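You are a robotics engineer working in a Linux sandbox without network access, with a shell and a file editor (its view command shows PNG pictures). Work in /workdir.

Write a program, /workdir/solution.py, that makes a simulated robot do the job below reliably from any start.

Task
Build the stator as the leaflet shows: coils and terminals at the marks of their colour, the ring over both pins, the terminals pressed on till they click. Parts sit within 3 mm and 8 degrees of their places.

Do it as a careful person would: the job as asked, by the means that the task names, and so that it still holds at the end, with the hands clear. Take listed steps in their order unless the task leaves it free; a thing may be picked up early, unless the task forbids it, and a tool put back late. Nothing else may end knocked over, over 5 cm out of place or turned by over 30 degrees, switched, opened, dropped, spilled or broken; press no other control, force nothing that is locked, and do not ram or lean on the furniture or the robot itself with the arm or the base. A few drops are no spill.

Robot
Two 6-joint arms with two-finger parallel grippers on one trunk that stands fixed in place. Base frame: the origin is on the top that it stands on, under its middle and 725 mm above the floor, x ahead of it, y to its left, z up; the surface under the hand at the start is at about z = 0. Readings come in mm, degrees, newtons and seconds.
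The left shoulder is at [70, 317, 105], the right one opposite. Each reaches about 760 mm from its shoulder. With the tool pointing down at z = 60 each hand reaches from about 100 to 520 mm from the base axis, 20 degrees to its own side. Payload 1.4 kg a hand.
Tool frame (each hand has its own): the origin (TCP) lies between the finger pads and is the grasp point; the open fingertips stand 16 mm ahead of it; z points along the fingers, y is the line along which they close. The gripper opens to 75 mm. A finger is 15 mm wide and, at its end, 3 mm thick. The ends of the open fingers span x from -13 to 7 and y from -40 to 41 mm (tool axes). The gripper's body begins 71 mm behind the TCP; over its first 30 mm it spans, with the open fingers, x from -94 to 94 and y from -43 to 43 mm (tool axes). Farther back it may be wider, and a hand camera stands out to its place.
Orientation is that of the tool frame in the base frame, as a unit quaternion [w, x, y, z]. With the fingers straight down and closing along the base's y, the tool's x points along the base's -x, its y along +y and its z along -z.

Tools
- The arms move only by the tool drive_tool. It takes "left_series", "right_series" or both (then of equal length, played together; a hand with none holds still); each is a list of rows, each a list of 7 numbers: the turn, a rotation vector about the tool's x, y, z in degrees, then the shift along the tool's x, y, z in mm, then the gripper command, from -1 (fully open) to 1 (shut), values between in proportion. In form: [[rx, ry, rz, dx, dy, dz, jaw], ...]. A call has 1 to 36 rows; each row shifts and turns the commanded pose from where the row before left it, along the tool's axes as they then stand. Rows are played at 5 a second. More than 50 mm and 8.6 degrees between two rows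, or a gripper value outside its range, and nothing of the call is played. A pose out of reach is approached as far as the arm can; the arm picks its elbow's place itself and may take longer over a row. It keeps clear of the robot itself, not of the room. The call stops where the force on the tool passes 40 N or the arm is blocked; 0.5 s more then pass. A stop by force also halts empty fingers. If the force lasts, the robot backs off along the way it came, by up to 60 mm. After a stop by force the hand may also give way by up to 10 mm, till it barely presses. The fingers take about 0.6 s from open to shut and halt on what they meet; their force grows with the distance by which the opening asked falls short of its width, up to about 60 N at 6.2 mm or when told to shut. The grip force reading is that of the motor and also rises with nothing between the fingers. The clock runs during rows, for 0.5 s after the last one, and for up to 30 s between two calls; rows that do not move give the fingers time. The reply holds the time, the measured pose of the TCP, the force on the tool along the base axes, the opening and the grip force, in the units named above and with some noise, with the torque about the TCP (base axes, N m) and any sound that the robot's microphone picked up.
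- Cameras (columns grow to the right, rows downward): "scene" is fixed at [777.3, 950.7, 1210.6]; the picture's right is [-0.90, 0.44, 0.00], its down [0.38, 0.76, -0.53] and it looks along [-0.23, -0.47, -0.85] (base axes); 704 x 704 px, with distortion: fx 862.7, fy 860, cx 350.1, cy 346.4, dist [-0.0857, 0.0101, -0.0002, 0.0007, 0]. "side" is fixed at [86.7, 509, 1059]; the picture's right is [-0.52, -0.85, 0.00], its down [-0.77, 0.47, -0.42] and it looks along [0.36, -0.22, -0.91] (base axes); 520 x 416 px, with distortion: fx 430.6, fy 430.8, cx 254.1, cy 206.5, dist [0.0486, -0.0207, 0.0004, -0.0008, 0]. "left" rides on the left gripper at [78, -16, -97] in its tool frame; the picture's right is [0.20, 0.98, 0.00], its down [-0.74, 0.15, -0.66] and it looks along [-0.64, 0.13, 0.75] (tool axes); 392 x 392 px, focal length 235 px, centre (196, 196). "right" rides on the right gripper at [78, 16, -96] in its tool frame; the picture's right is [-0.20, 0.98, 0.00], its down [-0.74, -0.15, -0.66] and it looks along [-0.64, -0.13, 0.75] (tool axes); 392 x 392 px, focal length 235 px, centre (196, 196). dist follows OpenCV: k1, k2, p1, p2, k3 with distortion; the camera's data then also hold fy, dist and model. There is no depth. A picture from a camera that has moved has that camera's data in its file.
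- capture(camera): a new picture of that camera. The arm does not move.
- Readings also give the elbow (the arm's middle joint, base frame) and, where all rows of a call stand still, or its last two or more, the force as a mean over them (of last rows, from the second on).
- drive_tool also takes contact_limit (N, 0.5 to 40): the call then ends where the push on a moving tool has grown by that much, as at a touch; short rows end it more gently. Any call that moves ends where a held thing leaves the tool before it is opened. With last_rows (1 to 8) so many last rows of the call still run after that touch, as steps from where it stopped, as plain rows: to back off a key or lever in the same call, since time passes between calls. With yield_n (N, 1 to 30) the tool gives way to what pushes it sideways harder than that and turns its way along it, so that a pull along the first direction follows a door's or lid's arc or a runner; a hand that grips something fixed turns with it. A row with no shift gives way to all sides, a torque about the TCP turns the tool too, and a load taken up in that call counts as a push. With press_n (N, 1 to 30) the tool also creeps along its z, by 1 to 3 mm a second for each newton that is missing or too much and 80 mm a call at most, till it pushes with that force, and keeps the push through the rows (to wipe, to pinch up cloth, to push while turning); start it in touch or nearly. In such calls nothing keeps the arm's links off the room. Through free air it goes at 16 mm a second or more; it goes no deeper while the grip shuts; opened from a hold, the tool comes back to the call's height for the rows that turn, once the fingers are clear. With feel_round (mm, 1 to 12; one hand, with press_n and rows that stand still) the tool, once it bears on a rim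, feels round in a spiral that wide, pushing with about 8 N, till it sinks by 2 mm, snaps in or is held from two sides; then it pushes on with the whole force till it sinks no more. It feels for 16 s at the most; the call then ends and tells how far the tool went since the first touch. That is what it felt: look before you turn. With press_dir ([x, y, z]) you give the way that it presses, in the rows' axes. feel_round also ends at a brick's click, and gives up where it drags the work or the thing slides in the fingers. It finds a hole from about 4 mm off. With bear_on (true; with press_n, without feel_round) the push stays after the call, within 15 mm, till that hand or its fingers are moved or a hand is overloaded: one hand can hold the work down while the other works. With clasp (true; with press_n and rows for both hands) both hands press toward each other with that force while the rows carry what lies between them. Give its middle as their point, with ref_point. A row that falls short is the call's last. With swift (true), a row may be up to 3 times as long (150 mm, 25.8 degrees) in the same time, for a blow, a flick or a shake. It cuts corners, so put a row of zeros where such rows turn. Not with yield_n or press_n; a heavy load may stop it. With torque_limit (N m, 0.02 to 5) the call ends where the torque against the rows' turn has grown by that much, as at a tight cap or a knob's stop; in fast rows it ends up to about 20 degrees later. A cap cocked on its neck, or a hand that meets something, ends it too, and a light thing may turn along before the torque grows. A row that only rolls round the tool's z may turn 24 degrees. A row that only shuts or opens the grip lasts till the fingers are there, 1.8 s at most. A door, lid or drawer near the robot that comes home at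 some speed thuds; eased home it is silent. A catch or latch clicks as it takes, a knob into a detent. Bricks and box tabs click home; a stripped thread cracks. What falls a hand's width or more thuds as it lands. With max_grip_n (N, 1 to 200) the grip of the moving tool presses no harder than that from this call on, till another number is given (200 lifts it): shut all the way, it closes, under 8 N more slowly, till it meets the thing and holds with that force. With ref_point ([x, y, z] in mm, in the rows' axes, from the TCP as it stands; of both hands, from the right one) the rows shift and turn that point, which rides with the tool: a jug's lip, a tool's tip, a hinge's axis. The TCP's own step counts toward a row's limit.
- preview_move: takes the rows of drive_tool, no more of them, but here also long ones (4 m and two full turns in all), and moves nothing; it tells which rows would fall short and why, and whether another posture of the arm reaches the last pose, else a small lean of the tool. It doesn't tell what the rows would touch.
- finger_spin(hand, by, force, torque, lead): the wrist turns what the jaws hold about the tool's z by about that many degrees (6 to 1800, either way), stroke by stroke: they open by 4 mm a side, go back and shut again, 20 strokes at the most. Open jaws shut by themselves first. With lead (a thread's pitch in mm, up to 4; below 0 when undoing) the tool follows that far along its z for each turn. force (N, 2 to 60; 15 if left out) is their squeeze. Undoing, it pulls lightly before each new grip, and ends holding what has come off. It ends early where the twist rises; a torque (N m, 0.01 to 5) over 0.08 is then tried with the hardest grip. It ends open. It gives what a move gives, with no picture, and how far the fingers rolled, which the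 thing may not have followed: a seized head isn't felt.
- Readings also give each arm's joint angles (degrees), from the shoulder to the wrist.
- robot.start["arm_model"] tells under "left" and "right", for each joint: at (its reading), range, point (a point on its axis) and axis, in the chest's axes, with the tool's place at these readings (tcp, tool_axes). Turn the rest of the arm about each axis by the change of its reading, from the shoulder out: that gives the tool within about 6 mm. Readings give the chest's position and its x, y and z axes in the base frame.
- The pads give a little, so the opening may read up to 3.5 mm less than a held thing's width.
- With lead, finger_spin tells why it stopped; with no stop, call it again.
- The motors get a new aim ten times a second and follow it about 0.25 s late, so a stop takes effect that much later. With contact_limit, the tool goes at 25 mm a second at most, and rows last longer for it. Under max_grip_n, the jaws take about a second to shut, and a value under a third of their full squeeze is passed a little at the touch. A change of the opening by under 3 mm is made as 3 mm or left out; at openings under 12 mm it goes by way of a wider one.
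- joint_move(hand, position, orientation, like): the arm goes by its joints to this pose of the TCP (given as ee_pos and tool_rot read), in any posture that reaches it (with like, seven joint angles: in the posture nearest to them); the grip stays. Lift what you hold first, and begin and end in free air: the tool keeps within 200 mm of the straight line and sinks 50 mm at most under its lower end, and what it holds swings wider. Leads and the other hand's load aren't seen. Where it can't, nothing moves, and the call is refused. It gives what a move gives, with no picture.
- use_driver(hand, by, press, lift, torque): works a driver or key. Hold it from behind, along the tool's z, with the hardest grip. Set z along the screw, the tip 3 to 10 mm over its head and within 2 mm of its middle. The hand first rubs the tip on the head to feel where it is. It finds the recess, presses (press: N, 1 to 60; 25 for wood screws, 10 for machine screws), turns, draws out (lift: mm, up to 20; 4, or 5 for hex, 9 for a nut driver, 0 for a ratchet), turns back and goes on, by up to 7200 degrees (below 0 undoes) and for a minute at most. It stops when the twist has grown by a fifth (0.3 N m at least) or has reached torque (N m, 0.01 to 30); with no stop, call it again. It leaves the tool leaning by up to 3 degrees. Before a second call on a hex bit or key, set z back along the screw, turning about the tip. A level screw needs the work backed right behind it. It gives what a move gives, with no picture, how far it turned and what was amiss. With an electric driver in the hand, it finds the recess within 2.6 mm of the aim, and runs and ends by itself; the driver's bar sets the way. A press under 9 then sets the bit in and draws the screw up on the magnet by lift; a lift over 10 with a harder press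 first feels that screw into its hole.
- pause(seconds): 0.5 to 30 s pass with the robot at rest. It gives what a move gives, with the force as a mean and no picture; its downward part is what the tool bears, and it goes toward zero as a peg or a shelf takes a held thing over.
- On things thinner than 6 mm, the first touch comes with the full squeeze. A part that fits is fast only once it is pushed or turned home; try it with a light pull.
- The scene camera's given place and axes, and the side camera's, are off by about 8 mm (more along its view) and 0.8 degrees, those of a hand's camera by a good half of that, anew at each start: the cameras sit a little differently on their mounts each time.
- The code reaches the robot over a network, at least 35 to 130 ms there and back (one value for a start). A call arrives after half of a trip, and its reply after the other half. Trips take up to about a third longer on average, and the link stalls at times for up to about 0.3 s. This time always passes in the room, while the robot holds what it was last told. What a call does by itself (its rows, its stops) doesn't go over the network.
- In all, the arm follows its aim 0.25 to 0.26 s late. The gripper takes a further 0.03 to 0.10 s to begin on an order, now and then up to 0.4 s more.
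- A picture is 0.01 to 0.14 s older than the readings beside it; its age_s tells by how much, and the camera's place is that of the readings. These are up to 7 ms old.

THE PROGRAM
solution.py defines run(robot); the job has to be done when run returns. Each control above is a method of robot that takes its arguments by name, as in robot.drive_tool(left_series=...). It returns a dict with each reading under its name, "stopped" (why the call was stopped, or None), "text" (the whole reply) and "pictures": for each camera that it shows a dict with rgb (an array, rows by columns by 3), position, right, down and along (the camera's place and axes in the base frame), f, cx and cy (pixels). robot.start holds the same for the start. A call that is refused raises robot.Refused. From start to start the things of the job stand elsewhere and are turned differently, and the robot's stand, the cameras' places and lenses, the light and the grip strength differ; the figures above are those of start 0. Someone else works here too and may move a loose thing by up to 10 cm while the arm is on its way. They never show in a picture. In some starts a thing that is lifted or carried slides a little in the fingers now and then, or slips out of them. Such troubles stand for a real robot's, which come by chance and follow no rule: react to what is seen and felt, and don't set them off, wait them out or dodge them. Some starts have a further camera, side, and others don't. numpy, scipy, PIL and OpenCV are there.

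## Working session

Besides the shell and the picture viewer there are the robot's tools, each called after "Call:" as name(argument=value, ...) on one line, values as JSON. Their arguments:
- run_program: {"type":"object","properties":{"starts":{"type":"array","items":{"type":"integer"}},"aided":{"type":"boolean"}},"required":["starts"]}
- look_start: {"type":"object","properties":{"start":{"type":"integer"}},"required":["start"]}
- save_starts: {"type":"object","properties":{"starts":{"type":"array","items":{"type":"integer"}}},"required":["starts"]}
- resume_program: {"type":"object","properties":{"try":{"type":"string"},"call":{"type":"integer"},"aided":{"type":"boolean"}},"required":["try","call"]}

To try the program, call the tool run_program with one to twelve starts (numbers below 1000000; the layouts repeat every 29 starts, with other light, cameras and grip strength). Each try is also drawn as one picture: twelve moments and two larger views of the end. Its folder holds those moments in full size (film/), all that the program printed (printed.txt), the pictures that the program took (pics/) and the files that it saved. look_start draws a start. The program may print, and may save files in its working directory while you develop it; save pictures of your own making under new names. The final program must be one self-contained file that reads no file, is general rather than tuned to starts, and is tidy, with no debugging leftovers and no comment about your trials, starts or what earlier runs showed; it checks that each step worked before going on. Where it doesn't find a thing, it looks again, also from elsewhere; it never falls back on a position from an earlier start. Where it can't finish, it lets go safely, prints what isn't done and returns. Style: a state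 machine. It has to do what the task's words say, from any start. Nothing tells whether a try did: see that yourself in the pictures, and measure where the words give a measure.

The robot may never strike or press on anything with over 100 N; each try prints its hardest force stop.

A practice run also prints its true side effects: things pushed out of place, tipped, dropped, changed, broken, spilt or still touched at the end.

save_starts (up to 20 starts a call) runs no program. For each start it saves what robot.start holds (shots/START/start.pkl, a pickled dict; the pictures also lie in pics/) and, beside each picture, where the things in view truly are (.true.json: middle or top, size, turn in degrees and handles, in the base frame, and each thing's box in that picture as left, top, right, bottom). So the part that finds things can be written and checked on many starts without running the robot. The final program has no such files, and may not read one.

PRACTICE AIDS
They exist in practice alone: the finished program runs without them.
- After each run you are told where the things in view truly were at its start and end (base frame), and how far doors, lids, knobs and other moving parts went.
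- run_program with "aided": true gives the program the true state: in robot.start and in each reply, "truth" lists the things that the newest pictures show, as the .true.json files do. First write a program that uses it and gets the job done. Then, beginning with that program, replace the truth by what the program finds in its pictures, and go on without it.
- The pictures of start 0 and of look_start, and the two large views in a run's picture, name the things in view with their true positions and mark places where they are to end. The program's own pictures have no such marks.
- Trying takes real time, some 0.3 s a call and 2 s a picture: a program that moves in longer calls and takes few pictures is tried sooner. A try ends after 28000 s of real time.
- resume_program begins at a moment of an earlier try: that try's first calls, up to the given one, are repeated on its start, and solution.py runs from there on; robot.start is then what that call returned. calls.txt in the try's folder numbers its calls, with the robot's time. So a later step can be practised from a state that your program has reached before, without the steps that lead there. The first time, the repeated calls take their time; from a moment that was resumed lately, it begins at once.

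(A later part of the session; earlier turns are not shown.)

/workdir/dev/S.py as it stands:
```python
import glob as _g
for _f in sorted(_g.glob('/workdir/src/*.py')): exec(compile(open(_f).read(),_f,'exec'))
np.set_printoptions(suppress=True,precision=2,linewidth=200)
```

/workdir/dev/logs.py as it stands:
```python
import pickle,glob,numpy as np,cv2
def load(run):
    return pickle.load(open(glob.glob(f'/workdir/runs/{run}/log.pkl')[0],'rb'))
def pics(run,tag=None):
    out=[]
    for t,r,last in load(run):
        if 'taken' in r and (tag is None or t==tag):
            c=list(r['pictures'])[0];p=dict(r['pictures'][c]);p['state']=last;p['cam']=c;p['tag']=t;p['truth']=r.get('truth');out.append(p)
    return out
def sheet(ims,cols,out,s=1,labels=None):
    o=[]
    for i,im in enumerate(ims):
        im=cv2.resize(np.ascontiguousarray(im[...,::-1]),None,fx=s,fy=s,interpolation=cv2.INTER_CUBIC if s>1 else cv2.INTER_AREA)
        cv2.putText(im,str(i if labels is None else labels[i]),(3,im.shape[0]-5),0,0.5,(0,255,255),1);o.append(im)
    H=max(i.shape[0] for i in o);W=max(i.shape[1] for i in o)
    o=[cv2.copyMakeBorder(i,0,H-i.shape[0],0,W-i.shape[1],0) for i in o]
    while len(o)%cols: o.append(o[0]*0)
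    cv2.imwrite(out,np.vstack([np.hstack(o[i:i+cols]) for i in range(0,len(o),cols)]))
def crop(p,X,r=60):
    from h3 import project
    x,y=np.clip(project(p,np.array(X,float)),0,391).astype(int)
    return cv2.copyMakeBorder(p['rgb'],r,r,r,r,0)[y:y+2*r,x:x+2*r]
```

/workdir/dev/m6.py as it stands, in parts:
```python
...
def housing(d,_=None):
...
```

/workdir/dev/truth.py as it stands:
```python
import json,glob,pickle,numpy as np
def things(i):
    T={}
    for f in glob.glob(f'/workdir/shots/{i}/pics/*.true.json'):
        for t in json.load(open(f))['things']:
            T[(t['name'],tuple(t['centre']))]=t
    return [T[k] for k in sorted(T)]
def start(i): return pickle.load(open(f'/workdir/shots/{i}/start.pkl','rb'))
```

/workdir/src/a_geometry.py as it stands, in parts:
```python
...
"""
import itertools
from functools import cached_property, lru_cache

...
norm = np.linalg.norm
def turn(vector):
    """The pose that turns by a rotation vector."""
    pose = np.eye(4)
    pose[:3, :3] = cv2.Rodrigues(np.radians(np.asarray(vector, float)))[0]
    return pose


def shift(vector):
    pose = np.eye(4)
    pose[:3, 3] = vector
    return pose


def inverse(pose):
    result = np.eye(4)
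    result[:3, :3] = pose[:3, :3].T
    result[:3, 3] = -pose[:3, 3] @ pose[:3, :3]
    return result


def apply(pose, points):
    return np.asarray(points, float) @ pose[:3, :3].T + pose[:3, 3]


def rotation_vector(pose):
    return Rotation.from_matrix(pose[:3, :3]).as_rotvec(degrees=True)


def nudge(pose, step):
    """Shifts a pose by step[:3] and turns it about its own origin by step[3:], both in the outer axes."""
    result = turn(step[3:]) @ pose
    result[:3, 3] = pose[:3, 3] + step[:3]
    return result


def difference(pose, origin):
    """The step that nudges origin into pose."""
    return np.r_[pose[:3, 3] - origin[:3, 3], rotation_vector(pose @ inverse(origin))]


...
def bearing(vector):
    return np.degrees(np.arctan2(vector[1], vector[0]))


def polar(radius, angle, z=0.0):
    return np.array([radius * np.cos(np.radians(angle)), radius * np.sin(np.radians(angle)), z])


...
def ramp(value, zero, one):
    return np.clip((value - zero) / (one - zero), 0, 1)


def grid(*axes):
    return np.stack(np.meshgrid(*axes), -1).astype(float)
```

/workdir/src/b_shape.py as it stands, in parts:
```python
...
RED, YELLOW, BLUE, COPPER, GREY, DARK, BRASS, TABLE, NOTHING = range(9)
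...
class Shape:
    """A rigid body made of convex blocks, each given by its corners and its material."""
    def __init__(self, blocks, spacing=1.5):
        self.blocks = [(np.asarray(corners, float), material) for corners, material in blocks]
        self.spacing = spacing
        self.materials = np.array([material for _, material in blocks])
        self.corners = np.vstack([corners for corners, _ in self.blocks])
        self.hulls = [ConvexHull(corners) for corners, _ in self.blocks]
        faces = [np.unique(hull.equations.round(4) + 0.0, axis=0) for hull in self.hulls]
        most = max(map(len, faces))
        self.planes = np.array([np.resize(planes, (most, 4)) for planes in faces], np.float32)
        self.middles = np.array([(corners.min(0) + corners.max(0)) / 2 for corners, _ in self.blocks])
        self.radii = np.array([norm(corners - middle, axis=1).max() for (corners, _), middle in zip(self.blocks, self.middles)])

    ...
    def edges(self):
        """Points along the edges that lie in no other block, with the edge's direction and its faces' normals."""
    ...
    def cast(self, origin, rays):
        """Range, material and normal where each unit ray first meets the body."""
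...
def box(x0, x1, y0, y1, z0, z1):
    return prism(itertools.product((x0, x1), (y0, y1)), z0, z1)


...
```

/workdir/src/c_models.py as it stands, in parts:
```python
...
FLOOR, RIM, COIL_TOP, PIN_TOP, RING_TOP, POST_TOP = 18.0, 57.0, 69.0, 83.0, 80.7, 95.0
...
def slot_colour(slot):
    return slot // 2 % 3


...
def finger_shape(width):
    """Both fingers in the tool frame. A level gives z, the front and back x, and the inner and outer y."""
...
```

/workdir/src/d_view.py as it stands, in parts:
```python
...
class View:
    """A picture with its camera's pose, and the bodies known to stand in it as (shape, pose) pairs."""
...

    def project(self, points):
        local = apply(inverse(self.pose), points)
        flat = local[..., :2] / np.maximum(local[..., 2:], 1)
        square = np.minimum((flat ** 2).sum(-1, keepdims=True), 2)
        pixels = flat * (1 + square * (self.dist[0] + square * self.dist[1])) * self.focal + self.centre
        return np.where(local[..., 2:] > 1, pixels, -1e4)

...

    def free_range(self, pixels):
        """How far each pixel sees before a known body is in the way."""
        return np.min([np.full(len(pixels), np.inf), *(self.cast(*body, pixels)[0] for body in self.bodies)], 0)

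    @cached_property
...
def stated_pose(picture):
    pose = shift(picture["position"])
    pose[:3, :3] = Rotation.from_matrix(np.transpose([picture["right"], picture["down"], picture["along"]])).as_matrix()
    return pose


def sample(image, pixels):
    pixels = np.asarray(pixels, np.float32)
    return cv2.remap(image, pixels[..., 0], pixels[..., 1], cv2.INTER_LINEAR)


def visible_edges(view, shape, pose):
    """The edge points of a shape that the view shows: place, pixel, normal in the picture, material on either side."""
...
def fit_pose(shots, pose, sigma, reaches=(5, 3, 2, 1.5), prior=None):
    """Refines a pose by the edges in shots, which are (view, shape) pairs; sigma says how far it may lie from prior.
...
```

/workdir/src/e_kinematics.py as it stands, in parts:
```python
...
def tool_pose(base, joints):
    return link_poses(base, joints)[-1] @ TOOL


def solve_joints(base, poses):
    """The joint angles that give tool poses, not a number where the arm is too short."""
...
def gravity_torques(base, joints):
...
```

```bash
cd /workdir; cat >> src/c_models.py <<'E'


@lru_cache(None)
def gripper_shape():
    """What carries the fingers."""
    return Shape([(box(-94, 8, -46, 46, -101, -66), DARK), (box(-80, 8, -62, 62, -66, -45), DARK)])


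@lru_cache(None)
def leaflet_shape(margin=0):
    """Its origin is in the middle of its foot, and x points to the reader."""
    section = ((margin, 0), (margin - 150, 260 + margin), (-190 - margin, 0))
    return Shape([([[x, y, z] for x, z in section for y in (-208 - margin, 208 + margin)], GREY)])
E
python3 - <<'E'
s=open('/workdir/src/d_view.py').read()
s=s.replace('''    def project(self, points):''','''    def among(self, bodies):
        """The same view with further bodies in it."""
        view = copy.copy(self)
        view.likeness, view.bodies = self.likeness, self.bodies + list(bodies)
        return view

    def project(self, points):''')
s=s.replace('''    def free_range(self, pixels):
        """How far each pixel sees before a known body is in the way."""
        return np.min([np.full(len(pixels), np.inf), *(self.cast(*body, pixels)[0] for body in self.bodies)], 0)
''','''    def scale(self, point):
        """Pixels to the mm at a point."""
        return self.focal[0] / max(apply(inverse(self.pose), point)[2], 1)

    def free_range(self, pixels):
        """How far each pixel sees before a known body is in the way."""
        ranges, rays = np.full(len(pixels), np.inf), self.rays(pixels)
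        for shape, pose in self.bodies:
            back = inverse(pose)
            eye, local = apply(back, self.pose[:3, 3]), rays @ back[:3, :3].T
            near = np.flatnonzero(norm(np.cross(local, eye), axis=1) < shape.radius)
            if len(near):
                ranges[near] = np.minimum(ranges[near], shape.cast(eye, local[near])[0])
        return ranges

    def shows(self, points, margin=0):
        """Which points lie in the picture with nothing known before them."""
        pixels = self.project(points)
        seen = self.inside(pixels, margin)
        seen[seen] = self.free_range(pixels[seen]) > norm(points[seen] - self.pose[:3, 3], axis=1) - 2
        return seen
''')
s+='''

MATERIAL_WEIGHTS = np.array([1, 1, 1, 0.6, 0.4, 0.4, 0.6, 0, 0])


def match(view, shape, poses, reach):
    """Slides a shape's picture about by up to reach mm, for each of several poses at one place.

    Returns (score, pose) pairs, the best first. The score is the area in mm2 that looks as it should.
    """
    place = poses[0][:3, 3]
    scale = view.scale(place)
    step = np.clip(shape.radius * scale / 13, 1, 4)
    half, spare = int(1.15 * shape.radius * scale / step) + 1, int(reach * scale / step) + 1
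    middle = view.project(place)
    span = np.arange(-half - spare, half + spare + 1) * step
    window = middle + grid(span, span)
    pixels = window[spare:-spare, spare:-spare]
    clear = view.free_range(window.reshape(-1, 2)).reshape(window.shape[:2]) > norm(place - view.pose[:3, 3]) - 10
    looks = {}
    for material in np.unique(shape.materials):
        likeness = sample(cv2.GaussianBlur(view.likeness[..., material], (0, 0), step / 2.5), window)
        looks[material] = np.float32((2 * likeness - 0.8) * MATERIAL_WEIGHTS[material] * (clear & view.inside(window)))
    found = []
    for pose in poses:
        materials = view.cast(shape, pose, pixels.reshape(-1, 2))[1].reshape(pixels.shape[:2])
        scores = sum(cv2.matchTemplate(look, np.float32(materials == material), cv2.TM_CCORR) for material, look in looks.items())
        row, column = np.unravel_index(scores.argmax(), scores.shape)
        ray = view.rays(middle + step * (np.array([column, row]) - spare))
        offset = place - view.pose[:3, 3]
        distance = offset[2] / ray[2] if ray[2] < -0.4 else norm(offset)
        found.append((scores.max() * (step / scale) ** 2, shift(distance * ray - offset) @ pose))
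    return sorted(found, key=lambda item: -item[0])


def colour_agreement(view, shape, pose):
    """The share of a shape's visible coloured faces that look their colour."""
    span = np.linspace(-1, 1, 61) * 1.15 * shape.radius * view.scale(pose[:3, 3])
    pixels = (view.project(pose[:3, 3]) + grid(span, span)).reshape(-1, 2)
    pixels = pixels[view.inside(pixels)]
    ranges, materials, _ = view.cast(shape, pose, pixels)
    keep = materials <= BLUE
    keep[keep] = view.free_range(pixels[keep]) > ranges[keep] - 2
    columns, rows = pixels[keep].round().astype(int).T
    return view.likeness[rows, columns, materials[keep]].sum() / (keep.sum() + 3)
'''
open('/workdir/src/d_view.py','w').write(s)
s=open('/workdir/src/b_shape.py').read()
s=s.replace("        self.hulls =","        self.radius = norm(self.corners, axis=1).max()\n        self.hulls =")
open('/workdir/src/b_shape.py','w').write(s)
s=open('/workdir/src/a_geometry.py').read()
s=s.replace("import itertools\n","import copy\nimport itertools\n")
open('/workdir/src/a_geometry.py','w').write(s)
E
cat > src/f_arm.py <<'E'
# ---------------------------------------------------------------------------------------------- the arm

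# What makes the camera lie elsewhere than it is read: the joints' offsets, their sag per N m, the camera's seat.
USUAL_ERRORS = np.array([0, 0, 0, 0, 0, 0, 0, 0.05, 0.14, 0.95, 0.4, 0, 0, 0, 0, 0, 0, 0.0])
ERROR_SPREAD = np.array([0.3, 2, 2, 2, 2, 2, 0.01, 0.06, 0.08, 0.3, 0.3, 0.01, 5, 5, 5, 0.4, 0.4, 0.4])


class Arm:
    """One arm with its camera. It is driven by joint angles as the motors read them, and learns where these truly lead."""

    def __init__(self, robot, side):
        self.robot, self.side = robot, side
        self.base = np.array([60, 300.0 if side == "left" else -300.0, 105])
        self.reply = robot.start
        self.aim = self.joints
        self.jaw = -1.0
        self.mount = inverse(tool_pose(self.base, self.joints)) @ stated_pose(robot.start["pictures"][side])
        self.eye = self.mount
        self.errors = USUAL_ERRORS
        self.sightings = []

    def read(self, name):
        return np.array(self.reply[f"{self.side}_{name}"], float)

    @property
    def joints(self):
        pose = shift(self.read("ee_pos"))
        pose[:3, :3] = Rotation.from_quat(np.roll(self.read("tool_rot"), -1)).as_matrix()
        return solve_joints(self.base, pose)

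    @property
    def width(self):
        return float(self.read("width"))

    @property
    def pose(self):
        return self.hand_pose(self.joints)

    def camera_pose(self, joints, errors=None, torques=None):
        errors = self.errors if errors is None else errors
        torques = gravity_torques(self.base, joints) if torques is None else torques
        return tool_pose(self.base, joints + errors[:6] + errors[6:12] * torques) @ nudge(self.mount, errors[12:])

    def hand_pose(self, joints):
        return self.camera_pose(joints) @ inverse(self.eye)

    def joints_for(self, poses):
        true = solve_joints(self.base, poses @ self.eye @ inverse(nudge(self.mount, self.errors[12:])))
        return true - self.errors[:6] - self.errors[6:12] * gravity_torques(self.base, true - self.errors[:6])

    def look(self):
        picture = self.robot.capture(camera=self.side)["pictures"][self.side]
        view = View(picture)
        view.joints, view.width = solve_joints(self.base, view.pose @ inverse(self.mount)), self.width
        return self.placed(view)

    def placed(self, view):
        """A view of this arm's camera, placed by what is known now."""
        view.pose = self.camera_pose(view.joints)
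        view.hand = view.pose @ inverse(self.eye)
        view.bodies = [(finger_shape(round(view.width)), view.hand), (gripper_shape(), view.hand)]
        return view

    def calibrate(self, housing):
        """Fits the errors and the level housing's pose to the sightings, which are (joints, housing as the camera saw it)."""
        joints, seen = map(np.array, zip(*self.sightings))
        torques = gravity_torques(self.base, joints)
        rim = shift(RIM * Z)

        def moved(values):
            return nudge(housing, np.array([*values[18:20], 0, 0, 0, values[20]]))

        def misses(values):
            gaps = inverse(moved(values) @ rim) @ self.camera_pose(joints, values[:18], torques) @ seen @ rim
            turns = Rotation.from_matrix(gaps[:, :3, :3]).as_rotvec(degrees=True)
            return np.r_[gaps[:, :3, 3].ravel() / 0.5, turns.ravel() / 0.25, (values[:18] - USUAL_ERRORS) / ERROR_SPREAD]

        values = least_squares(misses, np.r_[self.errors, 0, 0, 0], loss="soft_l1", f_scale=2, x_scale="jac", max_nfev=30).x
        self.errors = values[:18]
        return moved(values)

    def calibrate_fingers(self, views):
        """Finds the fingers in the camera's pictures."""
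        shots = [(view.among([]), finger_shape(round(view.width, 1))) for view in views]
        span = np.arange(-14, 14.1, 1.5)
        offsets = grid(span, span, span[::2]).reshape(-1, 3) @ self.mount[:3, :3].T
        scores = 0
        for view, shape in shots:
            view.pose, view.bodies = self.mount, [(gripper_shape(), shift(14 * Z))]
            points, _, normals, materials, _ = visible_edges(view, shape, np.eye(4))
            outline = np.flatnonzero((materials == NOTHING).any(1))[::4]
            outward = (normals * np.where(materials[:, :1] == DARK, 1, -1))[outline]
            light = cv2.GaussianBlur(np.log(view.rgb.max(-1) + 20), (0, 0), 2)
            slope = sample(np.dstack(np.gradient(light)[::-1]), view.project(points[outline] + offsets[:, None]))
            scores = scores + np.clip((slope * outward).sum(-1), -0.03, 0.08).mean(1)
        fingers, share, _ = fit_pose(shots, shift(offsets[scores.argmax()]), [5, 5, 5, 0.4, 0.4, 0.4], (4, 3, 2, 1.5), np.eye(4))
        self.eye = inverse(fingers) @ self.mount
        return share

    def drive(self, path, mm=40, **options):
        """Plays a path of joint angles, in rows of at most mm. Returns why it stopped early, or None."""
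        aims = [self.aim]
        for goal in path:
            line = tool_pose(self.base, np.linspace(aims[-1], goal, 9))
            steps = np.array([difference(b, a) for a, b in zip(line, line[1:])])
            count = int(8 * max(norm(steps[:, :3], axis=1).max() / mm, norm(steps[:, 3:], axis=1).max() / 8.2)) + 1
            aims += list(np.linspace(aims[-1], goal, count + 1)[1:])
        poses = tool_pose(self.base, np.array(aims))
        moves = [inverse(a) @ b for a, b in zip(poses, poses[1:])]
        rows = [[*rotation_vector(move).tolist(), *move[:3, 3].tolist(), self.jaw] for move in moves]
        for first in range(0, len(rows), 36):
            self.reply = self.robot.drive_tool(**{f"{self.side}_series": rows[first:first + 36]}, **options)
            if self.reply["stopped"]:
                self.aim = self.joints
                return self.reply["stopped"]
        self.aim = aims[-1]
        return None

    def open_to(self, width):
        """Sets the opening for the rows to come."""
        self.jaw = float(np.clip(1 - width / 37.6, -1, 1))

    def grip(self, width):
        self.open_to(width)
        self.drive([self.aim] * 4)


def shaken(joints, degrees=1.0, rows=10):
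    """A path that trembles about joint angles less and less, which frees the joints from their friction."""
    return [joints + degrees * (1 - row / rows) * (-1) ** row for row in range(rows + 1)]
E
cat > src/g_finding.py <<'E'
# ---------------------------------------------------------------------------------------------- finding things


def top_view(view, image, z, low, high, cell):
    """An image of a view as it would look from straight above, if all in it lay at the height z."""
    plane = grid(np.arange(low[0], high[0], cell), np.arange(low[1], high[1], cell))
    return sample(image, view.project(np.dstack([plane, np.full(plane.shape[:2], z)])))


def find_housing(view, low=(-100, -750), high=(800, 750), cell=2):
    """Seeks the twelve marks on their white rim. Returns a score and the pose, which may be half a turn off."""
    image = top_view(view, view.rgb, RIM, low, high, cell)
    red, green, blue = np.moveaxis(image, -1, 0)
    value, least = image.max(-1) + 20, image.min(-1)
    tints = np.dstack([red - np.maximum(green, blue), np.minimum(red, green) - blue, 1.3 * (blue - np.maximum(red, green))])
    tints = 127 * (tints / value[..., None] + 1)
    marks = cv2.GaussianBlur(ramp(tints - cv2.medianBlur(np.uint8(tints.clip(0, 255)), 15), 0, 25), (0, 0), 1.2)
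    white = ramp(least / value, 0.55, 0.7) * ramp(least / np.percentile(view.rgb.max(-1), 70), 0.7, 0.9)
    white = cv2.GaussianBlur(np.float32(white), (0, 0), 1)
    border = 80 // cell

    def around(layer, radius, angle):
        x, y = border + (polar(radius, angle)[:2] / cell).round().astype(int)
        return layer[y:y + layer.shape[0] - 2 * border, x:x + layer.shape[1] - 2 * border]

    best = 0, np.eye(4)
    for yaw in range(0, 30, 3):
        gaps = [around(white, 71.5, yaw + 30 * slot + 15) for slot in range(12)]
        seen = [around(marks, 74.4, yaw + 30 * slot) * (gaps[slot] + gaps[slot - 1])[..., None] / 2 for slot in range(12)]
        for first in range(6):
            scores = sum(seen[(first + slot) % 12][..., slot_colour(slot)] for slot in range(12))
            if scores.max() > best[0]:
                cells = np.array(np.unravel_index(scores.argmax(), scores.shape)[::-1]) + border
                best = scores.max(), shift([*(low + cell * cells), 0]) @ turn((yaw + 30 * first) * Z)
    return best


def find_leaflet(view, housing):
    """Seeks the outline of the leaflet, which faces the housing. Returns a score and the pose."""
    value = view.rgb.max(-1)
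    light = cv2.GaussianBlur(np.log(view.rgb[..., 0] + 20) * ramp(view.rgb.min(-1) / (value + 1), 0.3, 0.5), (0, 0), 1)
    corners = np.array([[0, -208, 0], [0, 208, 0], [-150, 208, 260], [-150, -208, 260]])
    outside, inside = [], []
    for a, b, c in zip(corners, np.roll(corners, -1, 0), np.roll(corners, -2, 0)):
        points, inward = np.linspace(a, b, 9)[1:-1], 9 * (c - b) / norm(c - b)
        outside.append(points - inward)
        inside.append(points + inward)
    offsets = grid(np.arange(-330, -110, 6), np.arange(-150, 151, 6), [0]).reshape(-1, 1, 3)
    best = 0, np.eye(4)
    for yaw in range(0, 360, 2):
        frame = shift(housing[:3, 3]) @ turn(yaw * Z)
        if frame[:3, 0] @ housing[:3, 3] < 0.3 * norm(housing[:3, 3]):
            pixels = [view.project(apply(frame, np.vstack(points) + offsets)) for points in (inside, outside)]
            steps = np.clip(sample(light, pixels[0]) - sample(light, pixels[1]), -0.2, 0.3) / 0.3
            scores = (steps * (view.inside(pixels[0]) & view.inside(pixels[1]))).mean(1)
            if scores.max() > best[0]:
                best = scores.max(), frame @ shift(offsets[scores.argmax(), 0])
    return best
E
cd dev; rm -f ../v/a.png; cat > t.py <<'E'
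from viz import *
from logs import sheet
import truth,pickle,time
ims=[];W={}
for i in range(29):
    s=truth.start(i);o=[];W[i]=[]
    for c in ('scene','side'):
        v=View(s['pictures'][c]);t=time.time();sc,H=find_housing(v);t1=time.time();ls,L=find_leaflet(v,H);R=inverse(H)@L
        if R[1,3]>0: R=turn(180*Z)@R
        o.append('%4.1f %4.2f %4d %4d %4d'%(sc,ls,*R[:2,3],bearing(R[:,0])));W[i].append((sc,H,ls,L))
    print(i,' | '.join(o),end='  ||  ' if i%2==0 else '\n')
print(t1-t,time.time()-t1);pickle.dump(W,open('W.pkl','wb'))
E
python3 t.py
```

```text
0  9.4 0.86   51 -199   69 | 10.8 0.95   54 -192   73  ||  1 11.2 0.52  -87 -305   72 |  7.4 0.95  -53 -239   99
2  7.3 0.89   88 -199   92 |  5.8 0.68   90 -202   95  ||  3 10.3 0.98   37 -201   80 | 10.0 0.96   37 -205   82
4 10.7 0.88  104 -261   88 | 10.8 0.68  105 -255   88  ||  5 10.9 0.94   15 -205   86 | 10.6 0.74    3 -207   80
6  7.2 0.78 -130 -181   84 |  5.0 0.61 -124 -178   83  ||  7  5.8 0.64   57 -229   80 |  6.8 0.81   48 -218   82
8  9.4 1.00   15 -203   91 |  8.6 0.87   27 -197   91  ||  9 10.5 0.83  103 -221   79 | 11.3 0.84  111 -218   80
10  4.5 0.52  -65 -183  104 |  5.1 0.83  -51 -198   96  ||  11  9.9 0.70   30 -172   94 |  5.4 0.90   41 -174   90
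12 11.0 0.77  -51 -162   91 | 10.2 0.98  -44 -159   87  ||  13 11.2 0.95   30 -195   97 | 10.8 0.89   28 -190   93
14 11.2 0.97   62 -166   91 | 10.0 0.91   62 -160   91  ||  15  5.8 0.66   62 -211   77 |  5.6 0.77   62 -199   80
16 10.9 0.94   43 -193  101 | 10.9 0.92   47 -186   99  ||  17 10.9 0.93   81 -193   76 | 11.0 0.76   80 -197   74
18  9.9 0.98 -114 -140   84 | 10.3 0.82 -100 -134   88  ||  19  8.2 0.70 -127 -215   76 |  4.6 0.88 -113 -206   76
20  5.7 0.57   66 -283   95 |  3.4 0.91    2 -198   96  ||  21  7.1 0.66  119 -222   92 |  6.6 0.95  104 -225   95
22  9.7 0.88   81 -206   73 | 11.4 0.99   83 -197   77  ||  23  9.7 0.88  -51 -215   89 |  8.1 0.86  -47 -219   87
24  9.5 0.63  -27 -250   96 |  6.3 0.85  -17 -246   90  ||  25 10.9 0.61   -5 -196   76 |  4.4 0.84   -7 -202   76
26 10.4 0.93  -36 -221  101 |  6.1 0.99  -29 -229  104  ||  27 10.3 0.64   30 -204   90 |  4.3 0.80   31 -214   83
28  5.6 0.87  -41 -230   93 |  7.5 0.96  -38 -222   91  ||  0.5749022960662842 1.129030466079712
```

```bash
cd /workdir/dev; rm -f ../v/a.png; cat > t.py <<'E'
from viz import *
from logs import sheet
import truth,pickle,time
W=pickle.load(open('W.pkl','rb'));ims=[]
for i in (1,20,10,25):
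    v=View(truth.start(i)['pictures']['scene']);im=v.rgb.astype(np.uint8)
    for u in v.project(apply(W[i][0][3],leaflet_shape().edges[:,0])): cv2.circle(im,tuple(u.astype(int)),1,(0,255,255),-1)
    ims.append(im)
sheet(ims,4,'../v/a.png',.55)
E
python3 t.py
```

```text
(no output)
```

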